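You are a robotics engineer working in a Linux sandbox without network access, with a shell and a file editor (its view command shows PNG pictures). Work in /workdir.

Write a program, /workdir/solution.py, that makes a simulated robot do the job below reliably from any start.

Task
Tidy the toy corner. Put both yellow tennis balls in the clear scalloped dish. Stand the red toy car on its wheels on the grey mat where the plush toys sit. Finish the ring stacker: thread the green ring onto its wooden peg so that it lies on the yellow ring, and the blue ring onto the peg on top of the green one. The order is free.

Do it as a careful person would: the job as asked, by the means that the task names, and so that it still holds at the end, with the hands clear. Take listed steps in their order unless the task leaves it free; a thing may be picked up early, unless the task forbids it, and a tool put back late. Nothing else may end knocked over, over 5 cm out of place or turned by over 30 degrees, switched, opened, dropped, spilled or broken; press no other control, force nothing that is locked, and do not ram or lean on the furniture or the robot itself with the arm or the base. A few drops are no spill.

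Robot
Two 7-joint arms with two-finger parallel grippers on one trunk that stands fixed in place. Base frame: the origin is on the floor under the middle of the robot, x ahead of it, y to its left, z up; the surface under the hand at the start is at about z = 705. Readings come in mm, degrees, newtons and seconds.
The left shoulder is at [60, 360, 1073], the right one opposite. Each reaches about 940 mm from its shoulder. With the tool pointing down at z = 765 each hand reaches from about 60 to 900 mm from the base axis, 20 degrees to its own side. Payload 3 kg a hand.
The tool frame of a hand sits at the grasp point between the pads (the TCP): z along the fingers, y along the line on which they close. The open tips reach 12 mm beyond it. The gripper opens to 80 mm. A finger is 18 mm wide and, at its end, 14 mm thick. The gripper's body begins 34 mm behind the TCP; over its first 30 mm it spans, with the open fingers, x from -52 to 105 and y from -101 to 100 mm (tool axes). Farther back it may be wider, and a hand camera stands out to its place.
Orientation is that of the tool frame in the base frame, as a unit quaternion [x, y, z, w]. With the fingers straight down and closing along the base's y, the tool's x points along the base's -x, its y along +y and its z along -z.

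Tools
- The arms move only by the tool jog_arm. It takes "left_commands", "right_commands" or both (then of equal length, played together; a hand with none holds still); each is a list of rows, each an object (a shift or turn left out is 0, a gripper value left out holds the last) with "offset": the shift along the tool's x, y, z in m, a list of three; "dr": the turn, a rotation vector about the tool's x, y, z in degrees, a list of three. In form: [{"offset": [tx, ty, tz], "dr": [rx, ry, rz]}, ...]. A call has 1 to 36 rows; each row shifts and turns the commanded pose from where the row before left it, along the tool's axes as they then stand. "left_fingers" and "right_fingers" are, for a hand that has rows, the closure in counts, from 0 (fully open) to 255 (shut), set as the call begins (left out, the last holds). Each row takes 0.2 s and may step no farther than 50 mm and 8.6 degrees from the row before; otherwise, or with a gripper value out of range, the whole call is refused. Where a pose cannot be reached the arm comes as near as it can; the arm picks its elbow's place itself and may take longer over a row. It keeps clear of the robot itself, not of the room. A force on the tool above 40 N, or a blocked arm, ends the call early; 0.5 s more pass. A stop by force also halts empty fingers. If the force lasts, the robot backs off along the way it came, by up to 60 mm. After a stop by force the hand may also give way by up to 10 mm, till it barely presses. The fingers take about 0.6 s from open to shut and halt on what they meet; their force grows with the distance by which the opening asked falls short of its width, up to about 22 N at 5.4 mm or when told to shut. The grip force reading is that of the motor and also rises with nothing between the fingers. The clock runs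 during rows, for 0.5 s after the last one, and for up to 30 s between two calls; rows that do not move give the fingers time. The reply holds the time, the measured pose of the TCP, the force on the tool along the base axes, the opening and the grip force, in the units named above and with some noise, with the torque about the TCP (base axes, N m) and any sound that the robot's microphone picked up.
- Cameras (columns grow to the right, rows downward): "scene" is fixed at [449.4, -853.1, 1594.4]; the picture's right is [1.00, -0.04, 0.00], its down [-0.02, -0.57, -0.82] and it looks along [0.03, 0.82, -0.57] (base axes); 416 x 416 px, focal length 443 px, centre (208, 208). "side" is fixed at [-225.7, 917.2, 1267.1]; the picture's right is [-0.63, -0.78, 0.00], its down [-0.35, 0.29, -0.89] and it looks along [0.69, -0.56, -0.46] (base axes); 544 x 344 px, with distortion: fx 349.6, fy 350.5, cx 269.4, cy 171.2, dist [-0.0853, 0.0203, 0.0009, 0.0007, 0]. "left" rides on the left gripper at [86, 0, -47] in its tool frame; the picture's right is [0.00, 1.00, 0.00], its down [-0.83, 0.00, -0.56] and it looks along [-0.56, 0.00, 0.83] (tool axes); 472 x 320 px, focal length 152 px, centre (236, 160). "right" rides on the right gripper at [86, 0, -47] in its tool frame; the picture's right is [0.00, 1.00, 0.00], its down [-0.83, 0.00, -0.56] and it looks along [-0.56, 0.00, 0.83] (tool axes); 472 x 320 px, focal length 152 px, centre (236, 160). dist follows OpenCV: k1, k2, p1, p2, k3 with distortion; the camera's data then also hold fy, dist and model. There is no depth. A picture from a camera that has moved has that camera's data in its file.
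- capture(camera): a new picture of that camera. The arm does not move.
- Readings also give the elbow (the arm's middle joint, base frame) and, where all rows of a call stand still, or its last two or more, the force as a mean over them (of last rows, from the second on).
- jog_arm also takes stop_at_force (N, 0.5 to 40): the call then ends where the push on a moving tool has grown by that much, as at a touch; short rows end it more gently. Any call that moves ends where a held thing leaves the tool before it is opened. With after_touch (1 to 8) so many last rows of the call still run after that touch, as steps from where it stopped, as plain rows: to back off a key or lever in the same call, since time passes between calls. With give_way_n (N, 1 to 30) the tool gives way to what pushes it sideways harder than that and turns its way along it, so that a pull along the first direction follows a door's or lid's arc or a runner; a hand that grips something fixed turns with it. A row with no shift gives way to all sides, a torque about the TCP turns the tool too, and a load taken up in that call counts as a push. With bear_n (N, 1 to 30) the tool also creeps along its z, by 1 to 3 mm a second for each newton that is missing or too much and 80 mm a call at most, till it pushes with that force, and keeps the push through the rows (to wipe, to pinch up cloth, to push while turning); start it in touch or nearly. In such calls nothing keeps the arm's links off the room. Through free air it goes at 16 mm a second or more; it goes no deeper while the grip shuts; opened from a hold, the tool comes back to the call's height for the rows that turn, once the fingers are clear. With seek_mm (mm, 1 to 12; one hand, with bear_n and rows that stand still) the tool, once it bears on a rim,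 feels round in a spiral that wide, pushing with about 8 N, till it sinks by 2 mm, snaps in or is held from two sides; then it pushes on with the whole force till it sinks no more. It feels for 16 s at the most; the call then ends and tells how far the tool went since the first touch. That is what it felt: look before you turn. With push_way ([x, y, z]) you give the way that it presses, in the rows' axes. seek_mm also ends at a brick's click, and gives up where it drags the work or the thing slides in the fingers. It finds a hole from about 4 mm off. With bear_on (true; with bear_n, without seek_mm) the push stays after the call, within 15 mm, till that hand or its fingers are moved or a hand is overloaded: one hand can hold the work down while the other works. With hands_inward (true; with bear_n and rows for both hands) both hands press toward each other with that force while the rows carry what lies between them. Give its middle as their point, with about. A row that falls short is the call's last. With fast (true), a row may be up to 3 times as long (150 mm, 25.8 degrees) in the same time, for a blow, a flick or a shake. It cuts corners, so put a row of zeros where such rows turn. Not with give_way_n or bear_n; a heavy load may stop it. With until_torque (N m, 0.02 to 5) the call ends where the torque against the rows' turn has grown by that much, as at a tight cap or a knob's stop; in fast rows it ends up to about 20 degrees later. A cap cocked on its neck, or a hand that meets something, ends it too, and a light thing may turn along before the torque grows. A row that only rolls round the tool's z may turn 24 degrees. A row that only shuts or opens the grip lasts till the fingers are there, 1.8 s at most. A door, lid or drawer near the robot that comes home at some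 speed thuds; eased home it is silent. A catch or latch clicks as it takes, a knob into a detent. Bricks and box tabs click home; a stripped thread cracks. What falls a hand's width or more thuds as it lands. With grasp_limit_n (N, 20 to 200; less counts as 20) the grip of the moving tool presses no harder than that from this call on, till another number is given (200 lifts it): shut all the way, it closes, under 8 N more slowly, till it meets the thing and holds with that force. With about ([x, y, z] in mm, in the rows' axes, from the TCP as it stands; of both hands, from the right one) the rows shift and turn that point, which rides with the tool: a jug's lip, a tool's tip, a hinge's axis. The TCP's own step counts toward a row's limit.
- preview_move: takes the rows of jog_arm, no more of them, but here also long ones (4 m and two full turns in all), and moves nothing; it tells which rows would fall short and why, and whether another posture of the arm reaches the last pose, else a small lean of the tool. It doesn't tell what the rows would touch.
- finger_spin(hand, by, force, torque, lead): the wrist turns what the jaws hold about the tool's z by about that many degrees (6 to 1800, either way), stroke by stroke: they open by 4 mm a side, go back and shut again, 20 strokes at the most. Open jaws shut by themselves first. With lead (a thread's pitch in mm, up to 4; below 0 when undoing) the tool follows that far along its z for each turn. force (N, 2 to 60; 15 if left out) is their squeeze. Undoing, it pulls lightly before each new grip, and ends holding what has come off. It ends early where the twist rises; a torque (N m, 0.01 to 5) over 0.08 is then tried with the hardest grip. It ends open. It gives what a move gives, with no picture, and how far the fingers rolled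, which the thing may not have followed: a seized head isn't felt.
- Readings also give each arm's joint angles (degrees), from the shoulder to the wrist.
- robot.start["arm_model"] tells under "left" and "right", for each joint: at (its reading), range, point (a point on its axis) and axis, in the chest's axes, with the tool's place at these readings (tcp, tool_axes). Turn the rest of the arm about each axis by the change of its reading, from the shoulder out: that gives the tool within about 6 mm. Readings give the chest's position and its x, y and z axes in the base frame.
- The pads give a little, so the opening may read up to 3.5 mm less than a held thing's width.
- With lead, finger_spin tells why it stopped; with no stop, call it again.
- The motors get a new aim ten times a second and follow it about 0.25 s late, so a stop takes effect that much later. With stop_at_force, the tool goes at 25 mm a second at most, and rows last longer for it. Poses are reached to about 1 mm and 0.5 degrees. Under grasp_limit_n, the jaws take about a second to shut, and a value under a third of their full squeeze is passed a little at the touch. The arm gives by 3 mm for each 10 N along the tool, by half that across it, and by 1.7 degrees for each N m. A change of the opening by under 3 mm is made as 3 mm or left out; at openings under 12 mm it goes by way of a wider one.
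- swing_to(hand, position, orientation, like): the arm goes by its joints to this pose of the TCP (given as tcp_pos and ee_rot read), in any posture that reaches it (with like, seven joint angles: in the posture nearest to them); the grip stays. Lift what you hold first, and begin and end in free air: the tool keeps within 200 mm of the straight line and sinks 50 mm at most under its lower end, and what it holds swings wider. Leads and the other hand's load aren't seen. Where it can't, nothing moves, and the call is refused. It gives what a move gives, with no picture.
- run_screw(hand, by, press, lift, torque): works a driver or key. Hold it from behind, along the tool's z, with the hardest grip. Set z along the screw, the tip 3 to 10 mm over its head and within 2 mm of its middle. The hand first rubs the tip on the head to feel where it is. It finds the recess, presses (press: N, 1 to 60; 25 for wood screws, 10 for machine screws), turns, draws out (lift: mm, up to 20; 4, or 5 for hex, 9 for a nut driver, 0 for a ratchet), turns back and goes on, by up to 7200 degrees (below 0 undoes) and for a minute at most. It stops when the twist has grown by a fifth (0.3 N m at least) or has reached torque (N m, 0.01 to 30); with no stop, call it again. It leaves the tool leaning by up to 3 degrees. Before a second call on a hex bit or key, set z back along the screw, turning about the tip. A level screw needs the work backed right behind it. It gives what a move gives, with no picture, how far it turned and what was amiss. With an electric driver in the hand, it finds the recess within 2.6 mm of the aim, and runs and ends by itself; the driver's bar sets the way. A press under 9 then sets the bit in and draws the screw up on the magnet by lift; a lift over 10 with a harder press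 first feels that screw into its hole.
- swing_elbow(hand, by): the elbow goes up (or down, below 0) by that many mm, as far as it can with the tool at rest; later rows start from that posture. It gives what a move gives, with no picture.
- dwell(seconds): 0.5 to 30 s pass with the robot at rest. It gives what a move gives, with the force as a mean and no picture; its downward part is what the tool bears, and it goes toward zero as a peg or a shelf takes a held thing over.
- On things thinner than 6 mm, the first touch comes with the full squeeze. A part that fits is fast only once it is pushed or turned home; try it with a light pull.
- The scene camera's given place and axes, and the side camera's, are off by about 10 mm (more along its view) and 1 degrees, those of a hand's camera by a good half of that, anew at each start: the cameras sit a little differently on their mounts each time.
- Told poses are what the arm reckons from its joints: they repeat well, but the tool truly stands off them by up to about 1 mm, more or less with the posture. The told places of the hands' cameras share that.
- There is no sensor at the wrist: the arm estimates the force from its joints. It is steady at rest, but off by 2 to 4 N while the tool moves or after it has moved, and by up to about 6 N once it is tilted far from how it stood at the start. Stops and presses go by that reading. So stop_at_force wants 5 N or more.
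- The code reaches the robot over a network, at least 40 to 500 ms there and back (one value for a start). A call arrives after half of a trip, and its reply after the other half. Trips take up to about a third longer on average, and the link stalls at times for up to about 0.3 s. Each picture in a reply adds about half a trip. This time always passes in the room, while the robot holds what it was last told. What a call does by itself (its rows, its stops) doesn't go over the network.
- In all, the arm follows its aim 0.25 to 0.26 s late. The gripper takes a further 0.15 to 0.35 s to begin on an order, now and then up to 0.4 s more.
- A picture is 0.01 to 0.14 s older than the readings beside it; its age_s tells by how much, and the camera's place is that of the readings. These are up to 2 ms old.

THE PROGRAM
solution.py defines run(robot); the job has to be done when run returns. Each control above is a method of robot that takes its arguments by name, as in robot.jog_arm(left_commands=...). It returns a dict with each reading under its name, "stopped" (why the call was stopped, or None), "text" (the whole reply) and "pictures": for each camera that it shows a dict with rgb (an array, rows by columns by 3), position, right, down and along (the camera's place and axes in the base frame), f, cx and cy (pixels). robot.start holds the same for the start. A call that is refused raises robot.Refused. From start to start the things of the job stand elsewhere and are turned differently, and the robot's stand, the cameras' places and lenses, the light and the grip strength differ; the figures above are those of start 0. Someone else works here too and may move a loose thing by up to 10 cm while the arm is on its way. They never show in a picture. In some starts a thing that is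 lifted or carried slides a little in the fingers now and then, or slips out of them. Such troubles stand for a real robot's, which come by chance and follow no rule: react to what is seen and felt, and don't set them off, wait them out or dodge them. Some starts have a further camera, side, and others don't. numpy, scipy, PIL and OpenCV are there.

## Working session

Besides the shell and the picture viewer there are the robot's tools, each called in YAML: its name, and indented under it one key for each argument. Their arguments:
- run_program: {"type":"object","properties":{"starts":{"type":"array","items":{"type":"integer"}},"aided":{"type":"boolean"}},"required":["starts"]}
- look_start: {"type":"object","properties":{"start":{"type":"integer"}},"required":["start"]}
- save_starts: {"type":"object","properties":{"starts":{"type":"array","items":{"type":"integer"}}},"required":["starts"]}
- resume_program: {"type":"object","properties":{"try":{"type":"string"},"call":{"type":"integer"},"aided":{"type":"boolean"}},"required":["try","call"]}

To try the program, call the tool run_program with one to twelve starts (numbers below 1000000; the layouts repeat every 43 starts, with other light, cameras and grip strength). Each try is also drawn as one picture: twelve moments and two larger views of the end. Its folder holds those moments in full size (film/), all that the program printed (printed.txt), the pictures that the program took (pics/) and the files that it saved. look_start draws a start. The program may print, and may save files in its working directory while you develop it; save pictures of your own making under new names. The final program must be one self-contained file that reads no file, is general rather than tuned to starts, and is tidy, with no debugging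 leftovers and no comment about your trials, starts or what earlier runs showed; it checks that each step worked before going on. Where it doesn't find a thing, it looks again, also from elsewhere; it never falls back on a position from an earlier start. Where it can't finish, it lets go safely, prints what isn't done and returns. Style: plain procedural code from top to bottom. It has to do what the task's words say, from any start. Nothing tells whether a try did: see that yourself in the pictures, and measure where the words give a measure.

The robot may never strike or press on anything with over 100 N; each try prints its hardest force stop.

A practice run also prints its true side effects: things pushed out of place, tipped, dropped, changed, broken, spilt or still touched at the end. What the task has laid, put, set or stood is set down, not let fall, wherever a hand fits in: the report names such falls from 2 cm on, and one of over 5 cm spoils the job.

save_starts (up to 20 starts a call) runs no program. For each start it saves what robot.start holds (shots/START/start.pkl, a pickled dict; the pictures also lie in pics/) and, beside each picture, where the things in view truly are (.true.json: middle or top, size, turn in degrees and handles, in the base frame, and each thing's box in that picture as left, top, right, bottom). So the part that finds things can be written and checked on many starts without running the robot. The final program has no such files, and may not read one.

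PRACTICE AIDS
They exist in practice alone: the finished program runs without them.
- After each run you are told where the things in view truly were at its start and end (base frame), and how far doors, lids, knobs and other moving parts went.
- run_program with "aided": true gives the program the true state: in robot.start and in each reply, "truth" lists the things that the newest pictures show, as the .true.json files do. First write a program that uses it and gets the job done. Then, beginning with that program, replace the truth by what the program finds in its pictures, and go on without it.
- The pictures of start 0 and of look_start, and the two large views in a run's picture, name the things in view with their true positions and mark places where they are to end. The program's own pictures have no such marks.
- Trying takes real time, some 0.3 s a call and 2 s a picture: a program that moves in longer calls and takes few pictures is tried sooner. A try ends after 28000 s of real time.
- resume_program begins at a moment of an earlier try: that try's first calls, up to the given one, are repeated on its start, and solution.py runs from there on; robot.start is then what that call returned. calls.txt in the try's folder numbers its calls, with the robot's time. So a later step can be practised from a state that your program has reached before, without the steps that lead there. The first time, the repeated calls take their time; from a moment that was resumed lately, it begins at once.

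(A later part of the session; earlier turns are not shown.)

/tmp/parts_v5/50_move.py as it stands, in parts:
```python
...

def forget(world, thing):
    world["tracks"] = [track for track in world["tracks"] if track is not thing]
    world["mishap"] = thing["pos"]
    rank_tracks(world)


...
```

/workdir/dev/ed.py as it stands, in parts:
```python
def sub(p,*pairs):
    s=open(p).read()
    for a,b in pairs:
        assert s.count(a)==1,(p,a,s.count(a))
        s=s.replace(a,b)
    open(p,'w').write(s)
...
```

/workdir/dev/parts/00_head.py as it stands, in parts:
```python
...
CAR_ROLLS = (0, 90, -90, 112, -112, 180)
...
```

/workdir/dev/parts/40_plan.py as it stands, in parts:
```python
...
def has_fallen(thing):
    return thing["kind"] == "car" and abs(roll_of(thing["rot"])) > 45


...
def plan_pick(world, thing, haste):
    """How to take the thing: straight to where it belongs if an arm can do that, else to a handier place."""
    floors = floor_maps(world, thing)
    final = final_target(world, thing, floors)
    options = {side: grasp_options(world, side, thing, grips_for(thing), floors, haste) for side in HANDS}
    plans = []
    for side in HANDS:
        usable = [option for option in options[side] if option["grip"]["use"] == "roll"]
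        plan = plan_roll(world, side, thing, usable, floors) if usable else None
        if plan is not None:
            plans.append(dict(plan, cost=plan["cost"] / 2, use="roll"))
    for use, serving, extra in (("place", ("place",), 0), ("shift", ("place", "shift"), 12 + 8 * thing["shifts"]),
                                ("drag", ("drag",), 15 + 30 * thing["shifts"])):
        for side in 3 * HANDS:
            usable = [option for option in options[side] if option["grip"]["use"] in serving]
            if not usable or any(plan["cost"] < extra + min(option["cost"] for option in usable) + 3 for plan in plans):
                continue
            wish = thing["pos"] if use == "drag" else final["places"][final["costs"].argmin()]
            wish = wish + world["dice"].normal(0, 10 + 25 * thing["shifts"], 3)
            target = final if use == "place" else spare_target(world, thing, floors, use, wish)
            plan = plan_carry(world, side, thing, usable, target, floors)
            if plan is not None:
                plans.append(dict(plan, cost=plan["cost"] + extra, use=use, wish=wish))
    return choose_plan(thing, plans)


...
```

```bash
cd /workdir/dev; python3 - <<'E'
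from ed import *
sub('parts/50_move.py',('''def forget(world, thing):
    world["tracks"] = [track for track in world["tracks"] if track is not thing]
    world["mishap"] = thing["pos"]
''','''def note_mishap(world, thing):
    """A thing has slipped or is missing. If it is the car, it may from now on be lying on a side or on its roof."""
    world["mishap"] = thing["pos"]
    if thing["kind"] == "car":
        world["rolls"] = CAR_ROLLS


def forget(world, thing):
    world["tracks"] = [track for track in world["tracks"] if track is not thing]
    note_mishap(world, thing)
'''))
sub('parts/40_plan.py',('''            wish = wish + world["dice"].normal(0, 10 + 25 * thing["shifts"], 3)
''','''            wish = wish + world["dice"].normal(0, 10 + (200 if has_fallen(thing) else 25) * thing["shifts"], 3)
'''))
E
python3 t_right2.py 0 $(seq 0 2 20) > /tmp/r1.txt & python3 t_right2.py 1 $(seq 1 2 21); wait; cat /tmp/r1.txt
```

```text
1 [ 771. -117.] 4s r90:Rr4  | r-90:Rd17 Rr3  | r112:Rr3  | r180:Rr2 Rr3 
3 [920. 219.] 7s r90:Ld19 Lr3  | r-90:Ld20 Lr3  | r112:Ld19 Ld47 Lr5  | r180:NONE
5 [902.  95.] 10s r90:Ld27 Ld46 Lr5  | r-90:Ld23 Ld48 Lr3  | r112:Ld26 Ld47 Lr10  | r180:NONE
7 [ 906. -163.] 18s r90:Rd20 Rd47 Rd83 Rr3  | r-90:Rd21 Rr4  | r112:Rd23 Rd51 Rd83 Rd110 Rr3  | r180:NONE
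9 [ 925. -134.] 28s r90:Rd22 Ld49 Lr4  | r-90:Rd33 Ld48 Ld82 Lr10  | r112:Rd25 Rd48 Rd84 Rd118 Rd151 Rd178 STUCK | r180:NONE
11 [ 619. -150.] 8s r90:Rr3  | r-90:Rd17 Rr4  | r112:Rd19 Rr5  | r180:Rr2 Rr3 
13 [874. -75.] 13s r90:Rd22 Rd48 Lr5  | r-90:Rd19 Ld49 Rr6  | r112:Rd25 Rd47 Rr8  | r180:NONE
15 [ 896. -395.] 17s r90:Rd26 Rd50 Rd80 Rr2  | r-90:Rd22 Rd50 Rd83 Rr7  | r112:Rd22 Rd48 Rd86 Rd107 Rr3  | r180:NONE
17 [879.  49.] 7s r90:Ld19 Lr3  | r-90:Ld21 Lr2  | r112:Ld22 Lr7  | r180:NONE
19 [931. 183.] 11s r90:NONE | r-90:Ld23 Lr7  | r112:Ld24 Ld48 Ld85 Ld127 Ld145 Rr4  | r180:NONE
21 [951. 223.] 11s r90:NONE | r-90:Ld25 Ld47 Ld82 Lr5  | r112:Ld26 Ld51 Ld83 Lr8  | r180:NONE
0 [912. 179.] 13s r90:Ld20 Lr3  | r-90:Ld18 Lr6  | r112:Ld19 Ld46 Ld80 Ld112 Ld154 Ld190 STUCK | r180:NONE
2 [896. 246.] 4s r90:Ld25 Lr3  | r-90:Lr6  | r112:Ld18 Lr7  | r180:NONE
4 [921. 127.] 6s r90:Ld21 Lr2  | r-90:Ld28 Lr4  | r112:Ld25 Lr4  | r180:NONE
6 [941. 192.] 6s r90:Ld20 Lr3  | r-90:Ld23 Lr2  | r112:Ld20 Lr3  | r180:NONE
8 [951. 227.] 6s r90:Ld20 Lr2  | r-90:Ld20 Lr3  | r112:Ld19 Lr7  | r180:NONE
10 [916. 232.] 7s r90:Ld19 Lr4  | r-90:Ld21 Ld47 Lr4  | r112:Ld18 Lr8  | r180:NONE
12 [804.  -6.] 24s r90:Rd20 Rr4  | r-90:Rd19 Rr4  | r112:Rd22 Rd48 Rd81 Rd115 Ld144 Rd178 STUCK | r180:NONE
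14 [ 790. -398.] 19s r90:Rd19 Rd48 Rr4  | r-90:Rd21 Rd51 Rd79 Rr3  | r112:Rd17 Rd50 Rd90 Rd117 Rd150 Rd184 STUCK | r180:NONE
16 [ 894. -140.] 22s r90:Rd24 Rr7  | r-90:Rd24 Rd50 Rd87 Rd128 Rd156 Rd184 STUCK | r112:Rd24 Rd48 Rd93 Rd116 Rr7  | r180:NONE
18 [ 877. -349.] 10s r90:Rd17 Rr4  | r-90:Rr3  | r112:Rd18 Rd46 Rd82 Rd115 Rd156 Rd167 STUCK | r180:Rr3 Rr3 
20 [ 890. -249.] 22s r90:Rd31 Rd49 Lr3  | r-90:Rd32 Rd53 Rd92 Rd123 Rd157 Rd220 STUCK | r112:Rd26 Rd49 Rd78 Lr3  | r180:NONE
```

```bash
cd /workdir; md5sum solution.py /tmp/solution_final_c.py; ls dev dev/parts /tmp/parts_v5; wc -l dev/parts/*.py; cat dev/build.sh
```

```text
d672de178caea63895f5a7f2e614ee88  solution.py
d672de178caea63895f5a7f2e614ee88  /tmp/solution_final_c.py
/tmp/parts_v5:
00_head.py
10_vision.py
20_track.py
30_room.py
40_plan.py
50_move.py
60_jobs.py

dev:
build.sh
col.py
debug.py
ed.py
geo.py
geo2.py
hm.py
kin.py
lib.py
mont.py
parts
probe1_body.py
probe2_body.py
replay.py
t_all.py
t_car.py
t_carplan.py
t_cars.py
t_clut.py
t_clut2.py
t_cover.py
t_curtain.py
t_dbg.py
t_edge.py
t_first.py
t_first2.py
t_gap.py
t_held.py
t_lying.py
t_lying2.py
t_moves.py
t_noise.py
t_none.py
t_plan.py
t_prof.py
t_prof2.py
t_rest.py
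t_right.py
t_right2.py
t_right3.py
t_roll.py
t_rolls.py
t_rolls2.py
t_show.py
t_spheres.py
t_start.py
t_track.py
t_v.py
t_why.py
t_why2.py
t_why3.py
t_why4.py

dev/parts:
00_head.py
10_vision.py
20_track.py
30_room.py
40_plan.py
50_move.py
60_jobs.py
  154 dev/parts/00_head.py
  343 dev/parts/10_vision.py
  137 dev/parts/20_track.py
  223 dev/parts/30_room.py
  299 dev/parts/40_plan.py
  205 dev/parts/50_move.py
  229 dev/parts/60_jobs.py
 1590 total
#!/bin/bash
cd /workdir/dev
if [ "$1" = clean ]; then cat parts/*.py > ../solution.py; else cat parts/*.py debug.py > ../solution.py; fi
if [ "$1" = drop ]; then sed -i "s/^_DROP=0/_DROP=${2:-0.4}/" ../solution.py; fi
python3 -m pyflakes ../solution.py 2>/dev/null | head; python3 -c "compile(open('/workdir/solution.py').read(),'s','exec')"; wc -l ../solution.py
```

```bash
cd /workdir/dev; cat parts/00_head.py parts/10_vision.py
```

```text
"""Tidy the toy corner: car onto the mat, green and blue ring onto the peg, both balls into the dish.

Lengths are in mm and angles in degrees, in the base frame. A hand pose is given by a heading and a
lean: the camera side of the hand faces the heading, and the fingers lean that way from the vertical.
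"""
import cv2
import numpy as np
from scipy import ndimage
from scipy.spatial.distance import cdist
from scipy.spatial.transform import Rotation, Slerp

HANDS = ("left", "right")
OTHER = {"left": "right", "right": "left"}
UP = np.array([0.0, 0.0, 1.0])
TABLE = 705.0

BALL_RADIUS = 33.0
RING_RADIUS = {"green": 36.0, "blue": 30.0}
RING_THICKNESS = 18.0
RING_SEAT = {"green": TABLE + 79.0, "blue": TABLE + 97.0}
PEG_TOP = TABLE + 143.0
DISH_RIM, DISH_HEIGHT, DISH_FLOOR = 110.0, 29.0, 4.0
CAR_BODY = [(-60, 8), (-62, 14), (-62, 31), (-47, 34), (30, 34), (59, 31), (62, 20), (61, 8)]
CAR_CABIN = [(-47, 33), (-32, 59), (-27, 61), (9, 61), (15, 59), (32, 33)]
CAR_MIDDLE, CAR_WIDTH, CAR_TRACK, CAR_AXLE, CAR_WHEEL = 31.0, 38.0, 62.0, 36.0, 16.0
# How a fallen car may be rolled about its length: upright, on the wheels of one side, also on its cabin, on its roof.
CAR_ROLLS = (0, 90, -90, 112, -112, 180)

# The room that each thing takes up: its height against the distance from its middle (for the car, its axis).
BULK = {"ball": [(0, 66), (17, 62), (28, 51), (34, 33)],
        "green": [(0, 18), (37, 18)],
        "blue": [(0, 18), (31, 18)],
        "stacker": [(0, 144), (10, 144), (11, 106), (31, 106), (49, 52), (61, 20)],
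        "dish": [(0, 0), (72, 0), (73, 8), (102, 30), (114, 30)],
        "car": [(0, 62), (20, 62), (24, 35), (37, 33)]}

# The furniture, measured from the free corner of the mat, which lies in the corner of the room.
TABLE_FRONT, TABLE_LEFT, BACK_WALL, LEFT_WALL = -440.0, 400.0, 425.0, 520.0
CURTAIN, PLUSH_TOYS = (-55.0, 395.0), (250.0, 115.0)

# The fingers go in by ENTRY along themselves, from a pose HOVER higher up. The wrist lies WRIST behind the TCP.
ENTRY, HOVER, WRIST = 50.0, 100.0, 207.0
# A ring is threaded with the hand leaning so far that the peg passes in front of the palm.
RING_LEAN = 44.0
# The opening with which the fingers go round one wheel of the car.
WHEEL_OPENING = 55.0
# How far a thing may sag in the fingers, beyond the usual margin, when it is carried over another.
SAG = {"car": 20.0, "green": 8.0, "blue": 8.0, "ball": 0.0}

# How much of a thing's outline has to be found in a picture for it to count as seen.
LEAST_QUALITY = {"mat": 0.3, "dish": 0.42, "stacker": 0.55, "car": 0.6, "ball": 0.45, "green": 0.45, "blue": 0.55}

# The parts of the job in their order, each with what is printed if it stays undone.
JOBS = {"car": "the red car is not on the mat",
        "green": "the green ring is not on the peg",
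        "blue": "the blue ring is not on the peg",
        "ball": "the two tennis balls are not both in the dish"}


# ---------------------------------------------------------------- geometry

def turn_z(angle):
    angle = np.radians(angle)
    c, s, o = np.cos(angle), np.sin(angle), np.zeros_like(angle)
    return np.stack([np.stack([c, -s, o], -1), np.stack([s, c, o], -1), np.stack([o, o, o + 1], -1)], -2)


def turn_by(vector):
    return Rotation.from_rotvec(vector).as_matrix()


def turn_x(angle):
    return turn_by(np.radians(angle)[..., None] * (1, 0, 0))


def roll_of(rot):
    return np.degrees(np.arctan2(rot[2, 1], rot[2, 2]))


def hand_rotation(heading, lean):
    lean = np.radians(lean)
    c, s, o = np.cos(lean), np.sin(lean), np.zeros_like(lean)
    return turn_z(heading) @ np.stack([np.stack([c, o, s], -1), np.stack([o, o - 1, o], -1),
                                       np.stack([s, o, -c], -1)], -2)


def cross_matrix(vectors):
    return np.cross(np.eye(3), vectors[..., None, :])


def heading_of(vector):
    return np.degrees(np.arctan2(vector[..., 1], vector[..., 0]))


def wrap(angle):
    return (angle + 180.0) % 360.0 - 180.0


def angle_between(rot, other):
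    return np.degrees(Rotation.from_matrix(rot.T @ other).magnitude())


def apart(a, b):
    return np.hypot(a[..., 0] - b[..., 0], a[..., 1] - b[..., 1])


def circle(count):
    angles = np.arange(count) * 2 * np.pi / count
    return np.column_stack([np.cos(angles), np.sin(angles)])


def grid(*axes):
    return np.stack(np.meshgrid(*axes, indexing="ij"), -1).astype(float)


def lathe(profile, count=48):
    return np.array([(r * c, r * s, z) for r, z in profile for c, s in circle(count)])


def extrude(profile, low, high):
    return np.array([(x, y, z - CAR_MIDDLE) for x, z in profile for y in (low, high)], float)


def ring_points(radius, height=0.0):
    half = RING_THICKNESS / 2
    angles = np.radians(np.linspace(-90, 90, 9))
    return lathe(zip(radius - half + half * np.cos(angles), height + half * np.sin(angles)))


def build_shapes():
    """Each shape is a list of convex coloured parts, and a list of plain parts that may hide them."""
    angles = np.radians(np.linspace(-90, 90, 21))
    wheels = [extrude(circle(14) * CAR_WHEEL + (x, CAR_WHEEL), y * CAR_WIDTH / 2, y * CAR_TRACK / 2)
              for x in (-CAR_AXLE, CAR_AXLE) for y in (-1, 1)]
    return {"ball": ([lathe(BALL_RADIUS * np.column_stack([np.cos(angles), np.sin(angles)]), 40)], []),
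            "green": ([ring_points(RING_RADIUS["green"])], []),
            "blue": ([ring_points(RING_RADIUS["blue"])], []),
            "stacker": ([ring_points(54, -18), ring_points(48, 0), ring_points(42, 18)],
                        [lathe([(11, 27), (11, 102)], 10)]),
            "car": ([extrude(part, -CAR_WIDTH / 2, CAR_WIDTH / 2) for part in (CAR_BODY, CAR_CABIN)], wheels)}


SHAPES = build_shapes()
MIDDLE_HEIGHT = {"ball": BALL_RADIUS, "green": RING_THICKNESS / 2, "blue": RING_THICKNESS / 2,
                 "stacker": 43.0, "car": CAR_MIDDLE, "dish": DISH_HEIGHT}

# The grids on which free space is worked out.
MAP_CELL = 4.0
MAP = grid(np.arange(-320, 1280, MAP_CELL), np.arange(-1000, 1040, MAP_CELL))
MAP_LEVELS = (8, 14, 19, 25, 31, 36, 44, 53, 63, 68, 80, 94, 107, 125, 146, 170, 280, 430, 2000)
MAP_RADII = np.array([12, 15, 19, 24, 30, 37, 47, 56, 66, 80, 96, 120])
VOXELS = grid(np.arange(200, 1160, 8), np.arange(-904, 1000, 8), TABLE + np.arange(12, 160, 12))


# ---------------------------------------------------------------- pictures

def camera_pose(world, view):
    """The told pose of the camera, corrected by the mounting error estimated so far."""
    error = world["mounts"][view["camera"]]
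    return view["told_pos"] + view["told_rot"] @ error[:3], view["told_rot"] @ turn_by(error[3:])


def project(world, view, points):
    origin, rot = camera_pose(world, view)
    local = (points - origin) @ rot
    return local[..., :2] / np.maximum(local[..., 2:], 5.0) * view["f"] + view["centre"]


def back_project(world, view, pixels, height):
    origin, rot = camera_pose(world, view)
    rays = np.concatenate([(pixels - view["centre"]) / view["f"], np.ones_like(pixels[..., :1])], -1) @ rot.T
    return origin + rays * (origin[2] - height) / np.maximum(-rays[..., 2:], 1e-3)


def sample(image, pixels, outside=0.0):
    flat = pixels.reshape(-1, 2)
    values = ndimage.map_coordinates(image.astype(np.float32, copy=False), [flat[:, 1], flat[:, 0]],
                                     order=1, cval=outside)
    return values.reshape(pixels.shape[:-1])


def on_table(world, points, margin=0.0):
    """Whether the points lie over the table or the mat; before the mat is found, roughly in reach."""
    x, y = points[..., 0], points[..., 1]
    if world["corner"] is None:
        return (x > 300) & (x < 1050) & (np.abs(y) < 700)
    x, y = x - world["corner"][0], y - world["corner"][1]
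    left = np.where(x > 0, TABLE_LEFT + 60, TABLE_LEFT)
    return (x > TABLE_FRONT + margin) & (x < BACK_WALL - margin) & (y < left - margin) & (points[..., 1] > -1100)


def paint(mask, pixels):
    cv2.fillConvexPoly(mask, cv2.convexHull(np.clip(pixels, -4000, 4000).round().astype(np.int32)), 1)


def hand_mask(world, view, side):
    """The pixels that the camera's own fingers and palm cover."""
    pos, rot = hand_pose(world, side)
    half = world["reading"][side + "_width"] / 2
    mask = np.zeros(view["rgb"].shape[:2], np.uint8)
    parts = [grid((-24, 24), (-105, 105), (-31, -70)).reshape(-1, 3)]
    for sign in (-1, 1):
        tip = grid((-11, 11), (sign * (half - 1.5), sign * (half + 17)), (14, -9)).reshape(-1, 3)
        root = grid((-13, 13), (sign * (half - 1.5), sign * (half + 30)), (-25, -40)).reshape(-1, 3)
        parts.append(np.vstack([tip, root]))
    for part in parts:
        paint(mask, project(world, view, pos + part @ rot.T))
    return mask > 0


def make_view(world, camera, picture):
    """Sort a picture's pixels by their colour relative to the wood of the table."""
    rgb = np.asarray(picture["rgb"], np.float32)
    f, centre = float(picture["f"]), np.array([picture["cx"], picture["cy"]]) - 0.5
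    if picture.get("dist") is not None:
        lens = np.array([[f, 0, centre[0]], [0, picture.get("fy", f), centre[1]], [0, 0, 1]])
        pinhole = np.array([[f, 0, centre[0]], [0, f, centre[1]], [0, 0, 1]])
        rgb = cv2.undistort(rgb, lens, np.array(picture["dist"], float), None, pinhole)
    axes = np.column_stack([picture["right"], picture["down"], picture["along"]])
    view = {"camera": camera, "rgb": rgb, "f": f, "centre": centre,
            "told_pos": np.array(picture["position"], float), "told_rot": Rotation.from_matrix(axes).as_matrix()}
    view["hidden"] = hand_mask(world, view, camera) if camera in HANDS else np.zeros(rgb.shape[:2], bool)
    view["pixels"] = grid(np.arange(rgb.shape[0]), np.arange(rgb.shape[1]))[..., ::-1]
    log = np.log(cv2.GaussianBlur(rgb, (0, 0), 0.7) + 4)
    red, blue = log[..., 0] - log[..., 1], log[..., 2] - log[..., 1]
    wood = on_table(world, back_project(world, view, view["pixels"], TABLE)) & ~view["hidden"]
    wood &= (red > -0.08) & (red < 0.32) & (blue > -0.8) & (blue < -0.24)
    if camera not in world["wood"] or wood.sum() > world["wood"][camera][0]:
        tint = (np.median(red[wood]), np.median(blue[wood])) if wood.sum() > 500 else (0.12, -0.46)
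        world["wood"][camera] = (wood.sum(), *tint)
    _, wood_red, wood_blue = world["wood"][camera]
    red, blue = red - wood_red, blue - wood_blue
    r, g, b = np.moveaxis(rgb / np.exp([wood_red, 0, wood_blue]).astype(np.float32), -1, 0)
    scarlet = (red > 0.5) & (blue > -0.5)
    view.update(red=red, blue=blue, light=log[..., 1])
    view["masks"] = {"ball": (blue < -0.6) & (red < -0.06) & (red > -0.42),
                     "green": (red < -0.4) & (blue < 0.08) & (blue > -0.95),
                     "blue": (red < -0.3) & (blue > 0.55),
                     "car": scarlet,
                     "stacker": scarlet | ((blue < -0.42) & (red > -0.06))}
    view["yellow"] = (blue < -0.42) & (red > -0.06) & (red < 0.7)
    view["strength"] = {"ball": g - b, "green": g - r, "blue": b - r, "car": r - g, "stacker": r - b}
    return view


# ---------------------------------------------------------------- finding things

def rest_height(world, kind, points):
    """The height of a thing's middle where it lies on the table or in the dish."""
    height = np.full(np.shape(points)[:-1], TABLE + MIDDLE_HEIGHT[kind])
    dish = world["things"].get("dish")
    if dish is not None and kind not in ("dish", "stacker"):
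        height = height + DISH_FLOOR * (apart(points, dish["pos"]) < DISH_RIM - 15)
    return height


def on_wheels(world, view, pixels, places, rot):
    """For a car at each place: which of its pixels show the outer face of a wheel."""
    origin, camera = camera_pose(world, view)
    rays = np.concatenate([(pixels - view["centre"]) / view["f"], np.ones_like(pixels[..., :1])], -1) @ camera.T @ rot
    eye = ((origin - places) @ rot)[:, None]
    hits = eye + rays * np.clip(np.abs(eye[..., 1:2]) - CAR_TRACK / 2, 0, None) / (np.abs(rays[..., 1:2]) + 1e-6)
    return np.hypot(np.abs(hits[..., 0]) - CAR_AXLE, hits[..., 2] + CAR_MIDDLE - CAR_WHEEL) < CAR_WHEEL


def match_scores(world, view, kind, places, rot):
    """For each place: the share of the shape's picture that has its colour, less the share around it."""
    points = np.vstack(SHAPES[kind][0])
    points = points[::max(1, len(points) // 110) | 1] @ rot.T
    pixels = project(world, view, places[:, None] + points)
    rim = np.take_along_axis(pixels, (pixels @ circle(20).T).argmax(1)[..., None], 1)
    rim = np.concatenate([rim, (rim + np.roll(rim, 1, 1)) / 2], 1)
    middle = (rim.max(1, keepdims=True) + rim.min(1, keepdims=True)) / 2
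    shares = []
    for scales in ((0.55, 0.7, 0.85), (1.2, 1.35)):
        probes = np.concatenate([middle + scale * (rim - middle) for scale in scales], 1)
        seen = 1 - sample(view["hidden"], probes, 1.0)
        coloured = sample(view["masks"][kind], probes)
        if kind == "car" and max(scales) < 1:
            coloured = np.abs(on_wheels(world, view, probes, places, rot) - coloured)
        shares.append((coloured * seen).sum(1) / np.maximum(seen.sum(1), 0.55 * seen.shape[1]))
    return shares[0] - 0.7 * shares[1]


def outline(world, view, kind, pos, rot):
    """Points of the shape's outline as the camera should see it, with their pixels and outward normals."""
    coloured, plain = SHAPES[kind]
    hulls = []
    for part in coloured + plain:
        points = pos + part @ rot.T
        pixels = project(world, view, points)
        order = cv2.convexHull(pixels.astype(np.float32), returnPoints=False)[:, 0]
        points, pixels = points[order], pixels[order]
        edges = np.roll(pixels, -1, 0) - pixels
        lengths = np.linalg.norm(edges, axis=1) + 1e-9
        normals = np.column_stack([edges[:, 1], -edges[:, 0]]) / lengths[:, None]
        normals *= np.sign(np.sum(normals * (pixels - pixels.mean(0))))
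        hulls.append((points, pixels, lengths, normals))
    found = []
    for index, (points, pixels, lengths, normals) in enumerate(hulls[:len(coloured)]):
        ends = np.cumsum(lengths)
        along = np.linspace(0, ends[-1], int(np.clip(ends[-1] / 1.5, 30, 120)), endpoint=False)
        edge = np.searchsorted(ends, along, side="right")
        share = (1 - (ends[edge] - along) / lengths[edge])[:, None]
        after = (edge + 1) % len(points)
        spots = pixels[edge] + share * (pixels[after] - pixels[edge])
        free = np.ones(len(spots), bool)
        for other, (_, corners, _, sides) in enumerate(hulls):
            if other != index:
                free &= ((spots + 1.5 * normals[edge]) @ sides.T - np.sum(corners * sides, 1)).max(1) > 0.5
        found.append(np.hstack([points[edge] + share * (points[after] - points[edge]), spots, normals[edge]])[free])
    found = np.vstack(found)
    return found[:, :3], found[:, 3:5], found[:, 5:]


def edge_offsets(view, kind, pixels, normals, reach):
    """How far along each normal the colour's edge lies, whether there is one, and whether it can be seen."""
    steps = np.arange(-reach - 1.5, reach + 1.6, 0.5)
    profile = sample(view["strength"][kind], pixels[:, None] + steps[:, None] * normals[:, None])
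    fall = -ndimage.gaussian_filter1d(profile, 1.4, axis=1, order=1, mode="nearest")
    peak = (fall * np.exp(-0.5 * (steps / (1.5 * reach)) ** 2))[:, 3:-3].argmax(1) + 3
    before, at, after = (fall[np.arange(len(fall)), peak + k] for k in (-1, 0, 1))
    offsets = steps[peak] + 0.5 * np.clip((before - after) / np.minimum(2 * (before - 2 * at + after), -1e-6), -1, 1)
    inner, outer = (pixels + (offsets + k)[:, None] * normals for k in (-2.0, 3.0))
    seen = np.maximum(*(sample(view["hidden"], pixels + k * normals, 1.0) for k in (-2, 3))) < 0.5
    mask = view["masks"][kind]
    return offsets, seen & (at > 0.5) & (sample(mask, inner) > 0.5) & (sample(mask, outer) < 0.5), seen


def fit_outline(world, view, kind, pos, rot, slack=(60.0, 60.0, 5.0), axes=()):
    """Shift the shape, and turn it about the given axes, till its outline lies on the picture's edges."""
    origin, camera = camera_pose(world, view)
    first, turned, blur = pos, np.zeros(len(axes)), 0.0
    prior = np.diag(1 / np.square([*slack, *[0.35] * len(axes), 0.25]))
    for reach in (7.0, 5.0, 4.0, 3.0, 2.0, 2.0):
        points, pixels, normals = outline(world, view, kind, pos, rot)
        if len(points) < 12:
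            return None
        offsets, good, seen = edge_offsets(view, kind, pixels, normals, reach)
        if good.sum() < 12:
            return None
        local = (points - origin) @ camera
        slope = np.column_stack([normals, -np.sum(normals * local[:, :2], 1) / local[:, 2]])
        slope = view["f"] / local[:, 2:] * slope @ camera.T
        jacobian = np.column_stack([slope, *[np.sum(slope * np.cross(axis, points - pos), 1) for axis in axes],
                                    np.ones(len(points))])
        miss, step = offsets - blur, np.zeros(len(prior))
        for _ in range(4):
            weights = good / (1 + ((miss - jacobian @ step) / (0.3 * reach)) ** 2) * 40 / max(good.sum(), 40)
            normal = jacobian.T @ (weights[:, None] * jacobian) + prior
            step = np.linalg.solve(normal, jacobian.T @ (weights * miss) - prior @ np.r_[pos - first, turned, blur])
        pos, turned, blur = pos + step[:3], turned + step[3:-1], blur + step[-1]
        for axis, angle in zip(axes, step[3:-1]):
            rot = turn_by(angle * axis) @ rot
    distance = np.linalg.norm(pos - origin)
    close = good & (np.abs(miss - jacobian @ step) < 0.7 + 0.8 * view["f"] / distance)
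    normal[:3, :3] += np.eye(3) / 60.0 ** 2 - prior[:3, :3]
    return {"pos": pos, "rot": rot, "spread": np.linalg.inv(normal)[:3, :3], "distance": distance,
            "quality": close.sum() / max(seen.sum(), 0.55 * len(seen))}


def silhouette(world, view, parts, pos, rot):
    mask = np.zeros(view["hidden"].shape, np.uint8)
    for part in parts:
        paint(mask, project(world, view, pos + part @ rot.T))
    return mask > 0


def is_car(world, view, fit):
    """Other red toys reach out beyond the car's outline, or are red where its wheels would be."""
    body = silhouette(world, view, SHAPES["car"][0], fit["pos"], fit["rot"])
    blobs = ndimage.label(view["masks"]["car"] & ~view["hidden"])[0]
    red = np.isin(blobs, np.setdiff1d(blobs[body], 0))
    if not (red & body).any() or (red & ~ndimage.binary_dilation(body, iterations=2)).sum() > 0.12 * body.sum():
        return False
    near = np.sign((camera_pose(world, view)[0] - fit["pos"]) @ fit["rot"][:, 1])
    hubs = np.array([(x + 9 * c, near * CAR_TRACK / 2, CAR_WHEEL + 9 * s - CAR_MIDDLE)
                     for x in (-CAR_AXLE, CAR_AXLE) for c, s in circle(8)])
    pixels = project(world, view, fit["pos"] + hubs @ fit["rot"].T)
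    wheels = sample(view["strength"]["car"], pixels)
    return np.percentile(wheels, 40) < 0.35 * np.median(view["strength"]["car"][red & body])


def find_shapes(world, view, kind, roll=0.0):
    """All places in the picture where the colour and the outline agree with the shape, best first."""
    mask = view["yellow"] if kind == "stacker" else view["masks"][kind]
    mask = ndimage.binary_opening(mask & ~view["hidden"])
    height = TABLE + MIDDLE_HEIGHT[kind]
    places = back_project(world, view, view["pixels"][mask], height + 18 * (kind == "stacker"))
    cell = 12.0 if kind == "car" else 8.0
    places = np.unique(np.round(places[on_table(world, places, -30)] / cell), axis=0) * cell
    places = places[np.argsort(apart(places, view["told_pos"]))[:1200]]
    known = [thing for thing in world["tracks"]
             if thing["kind"] == kind and thing["checked"] and not is_held(world, thing)]
    places = np.vstack([places, *[thing["pos"] for thing in known]])
    places[:, 2] = rest_height(world, kind, places)
    if kind in RING_SEAT and "stacker" in world["things"]:
        seats = grid((-4, 0, 4), (-4, 0, 4), [RING_SEAT[kind]]).reshape(-1, 3)
        places = np.vstack([places, seats + world["things"]["stacker"]["pos"] * (1, 1, 0)])
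    if not len(places):
        return []
    headings = [*range(0, 360, 15), *[heading_of(thing["rot"][:, 0]) for thing in known]] if kind == "car" else [0]
    turns = turn_z(np.array(headings, float)) @ turn_x(roll)
    scores = np.array([match_scores(world, view, kind, places, rot) for rot in turns])
    fits = []
    for _ in range(8):
        best = scores.max(0).argmax()
        if scores[:, best].max() < 0.4:
            break
        around = np.linalg.norm(places - places[best], axis=1) < 45
        tries = []
        for turn in np.argsort(-scores[:, around].max(1))[:6]:
            place = places[around][scores[turn, around].argmax()]
            fit = fit_outline(world, view, kind, place, turns[turn], axes=[UP] if kind == "car" else [])
            if fit is not None:
                fit["match"] = match_scores(world, view, kind, fit["pos"][None], fit["rot"])[0]
                fit["rest"] = place[2] if place[2] > height + 20 else float(rest_height(world, kind, fit["pos"]))
                tries.append(fit)
        fit = max(tries, key=lambda fit: fit["quality"] + fit["match"], default=None)
        fresh = fit is not None and all(np.linalg.norm(fit["pos"] - other["pos"]) > 40 for other in fits)
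        if fresh and (kind != "car" or is_car(world, view, fit)):
            fits.append(fit)
        scores[:, around] = 0
    return sorted(fits, key=lambda fit: -fit["quality"] - fit["match"])


def find_car(world, view):
    """Of the ways in which the car may rest at a place, keep the one that fits best."""
    fits = [fit for roll in world["rolls"] for fit in find_shapes(world, view, "car", roll)]
    fits.sort(key=lambda fit: -fit["quality"] - fit["match"])
    return [fit for rank, fit in enumerate(fits) if all(apart(fit["pos"], other["pos"]) > 40 for other in fits[:rank])]


def plane_fit(world, view, pos, error, quality):
    """A find whose height was taken as given, so that it tells nothing of the distance."""
    ray = pos - camera_pose(world, view)[0]
    return {"pos": pos, "rot": np.eye(3), "spread": error ** 2 * np.eye(3) + 0.1 * np.outer(ray, ray),
            "rest": pos[2], "distance": np.linalg.norm(ray), "quality": float(quality), "match": 1.0}


def find_dish(world, view):
    """The glass shows as fine bright lines: look for a ring of them, then fit a circle to its rim."""
    bright = np.log(cv2.GaussianBlur(view["rgb"] @ np.float32([0.2, 0.35, 0.45]), (0, 0), 0.6) + 4)
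    lines = np.minimum(cv2.morphologyEx(bright, cv2.MORPH_TOPHAT, np.ones((5, 5), np.uint8)), 0.16)
    plain = (np.abs(view["red"]) < 0.25) & (view["blue"] > -0.25) & (view["blue"] < 0.6) & ~view["hidden"]
    plain = ndimage.binary_erosion(plain, iterations=3)
    height, cell = TABLE + DISH_HEIGHT, 3.0
    plane = grid(np.arange(150, 1250, cell), np.arange(-900, 1000, cell), [height])[:, :, 0]
    pixels = project(world, view, plane)
    seen = (sample(plain, pixels) * on_table(world, plane, -60)).astype(np.float32)
    flat = sample(lines, pixels) * seen
    radius = np.linalg.norm(grid(np.arange(-47, 48), np.arange(-47, 48)), axis=-1) * cell
    means = []
    for low, high in ((DISH_RIM - 22, DISH_RIM + 4), (DISH_RIM + 8, DISH_RIM + 30)):
        kernel = ((radius > low) & (radius < high)).astype(np.float32)
        means.append(cv2.filter2D(flat, -1, kernel) / np.maximum(cv2.filter2D(seen, -1, kernel), 0.5 * kernel.sum()))
    score = (means[0] - means[1]) * on_table(world, plane, 60)
    pos = plane[np.unravel_index(score.argmax(), score.shape)]
    rays = np.column_stack([circle(120), np.zeros(120)])
    radii = np.arange(DISH_RIM - 16, DISH_RIM + 16.1, 1.0)
    for _ in range(4):
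        pixels = project(world, view, pos + rays[:, None] * radii[:, None])
        profile = ndimage.uniform_filter(sample(lines, pixels), (3, 2), mode=("wrap", "nearest"))
        beyond = sample(lines, project(world, view, pos + rays[:, None] * (radii[:, None] + 9)))
        profile -= ndimage.uniform_filter(beyond, (3, 5), mode=("wrap", "nearest"))
        seen = sample(plain, pixels).mean(1) > 0.8
        good = seen & (profile.max(1) > 0.03)
        if good.sum() < 30:
            return []
        miss, step = radii[profile.argmax(1)] - DISH_RIM, np.zeros(2)
        for _ in range(5):
            weights = good / (1 + ((miss - rays[:, :2] @ step) / 3) ** 2)
            step = np.linalg.solve(rays[:, :2].T @ (weights[:, None] * rays[:, :2]), rays[:, :2].T @ (weights * miss))
        pos = pos + np.r_[step, 0]
    close = good & (np.abs(miss - rays[:, :2] @ step) < 5)
    return [plane_fit(world, view, pos, 3.0, close.sum() / max(seen.sum(), 75))]


def find_mat(world, view):
    """The free corner of the mat, where two edges between wood and something darker and greyer meet."""
    cell, span = 4.0, 80
    plane = grid(np.arange(350, 1300, cell), np.arange(-500, 1200, cell), [TABLE])[:, :, 0]
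    pixels = project(world, view, plane)
    red, blue, light = (cv2.blur(sample(view[key], pixels), (3, 3)) for key in ("red", "blue", "light"))
    seen = cv2.blur(sample(view["hidden"], pixels, 1.0), (3, 3)) < 0.01
    wood = seen & (np.abs(red) < 0.15) & (np.abs(blue) < 0.2)
    runs = []
    for axis in (0, 1):
        redder, bluer, lighter = (np.roll(layer, -3, axis) - np.roll(layer, 3, axis) for layer in (red, blue, light))
        edge = np.roll(wood, 3, axis) & np.roll(seen, -3, axis) & (np.abs(redder) < 0.12)
        edge &= (bluer > 0.05) & (bluer < 0.3) & (lighter < -0.25) & (lighter > -1.0)
        runs.append(ndimage.uniform_filter1d(edge.astype(np.float32), span, 1 - axis,
                                             mode="constant", origin=-span // 2))
    score = cv2.GaussianBlur(np.sqrt(np.maximum(runs[0] * runs[1], 0)), (0, 0), 1.5)
    return [plane_fit(world, view, plane[np.unravel_index(score.argmax(), score.shape)], 7.0, score.max())]
```

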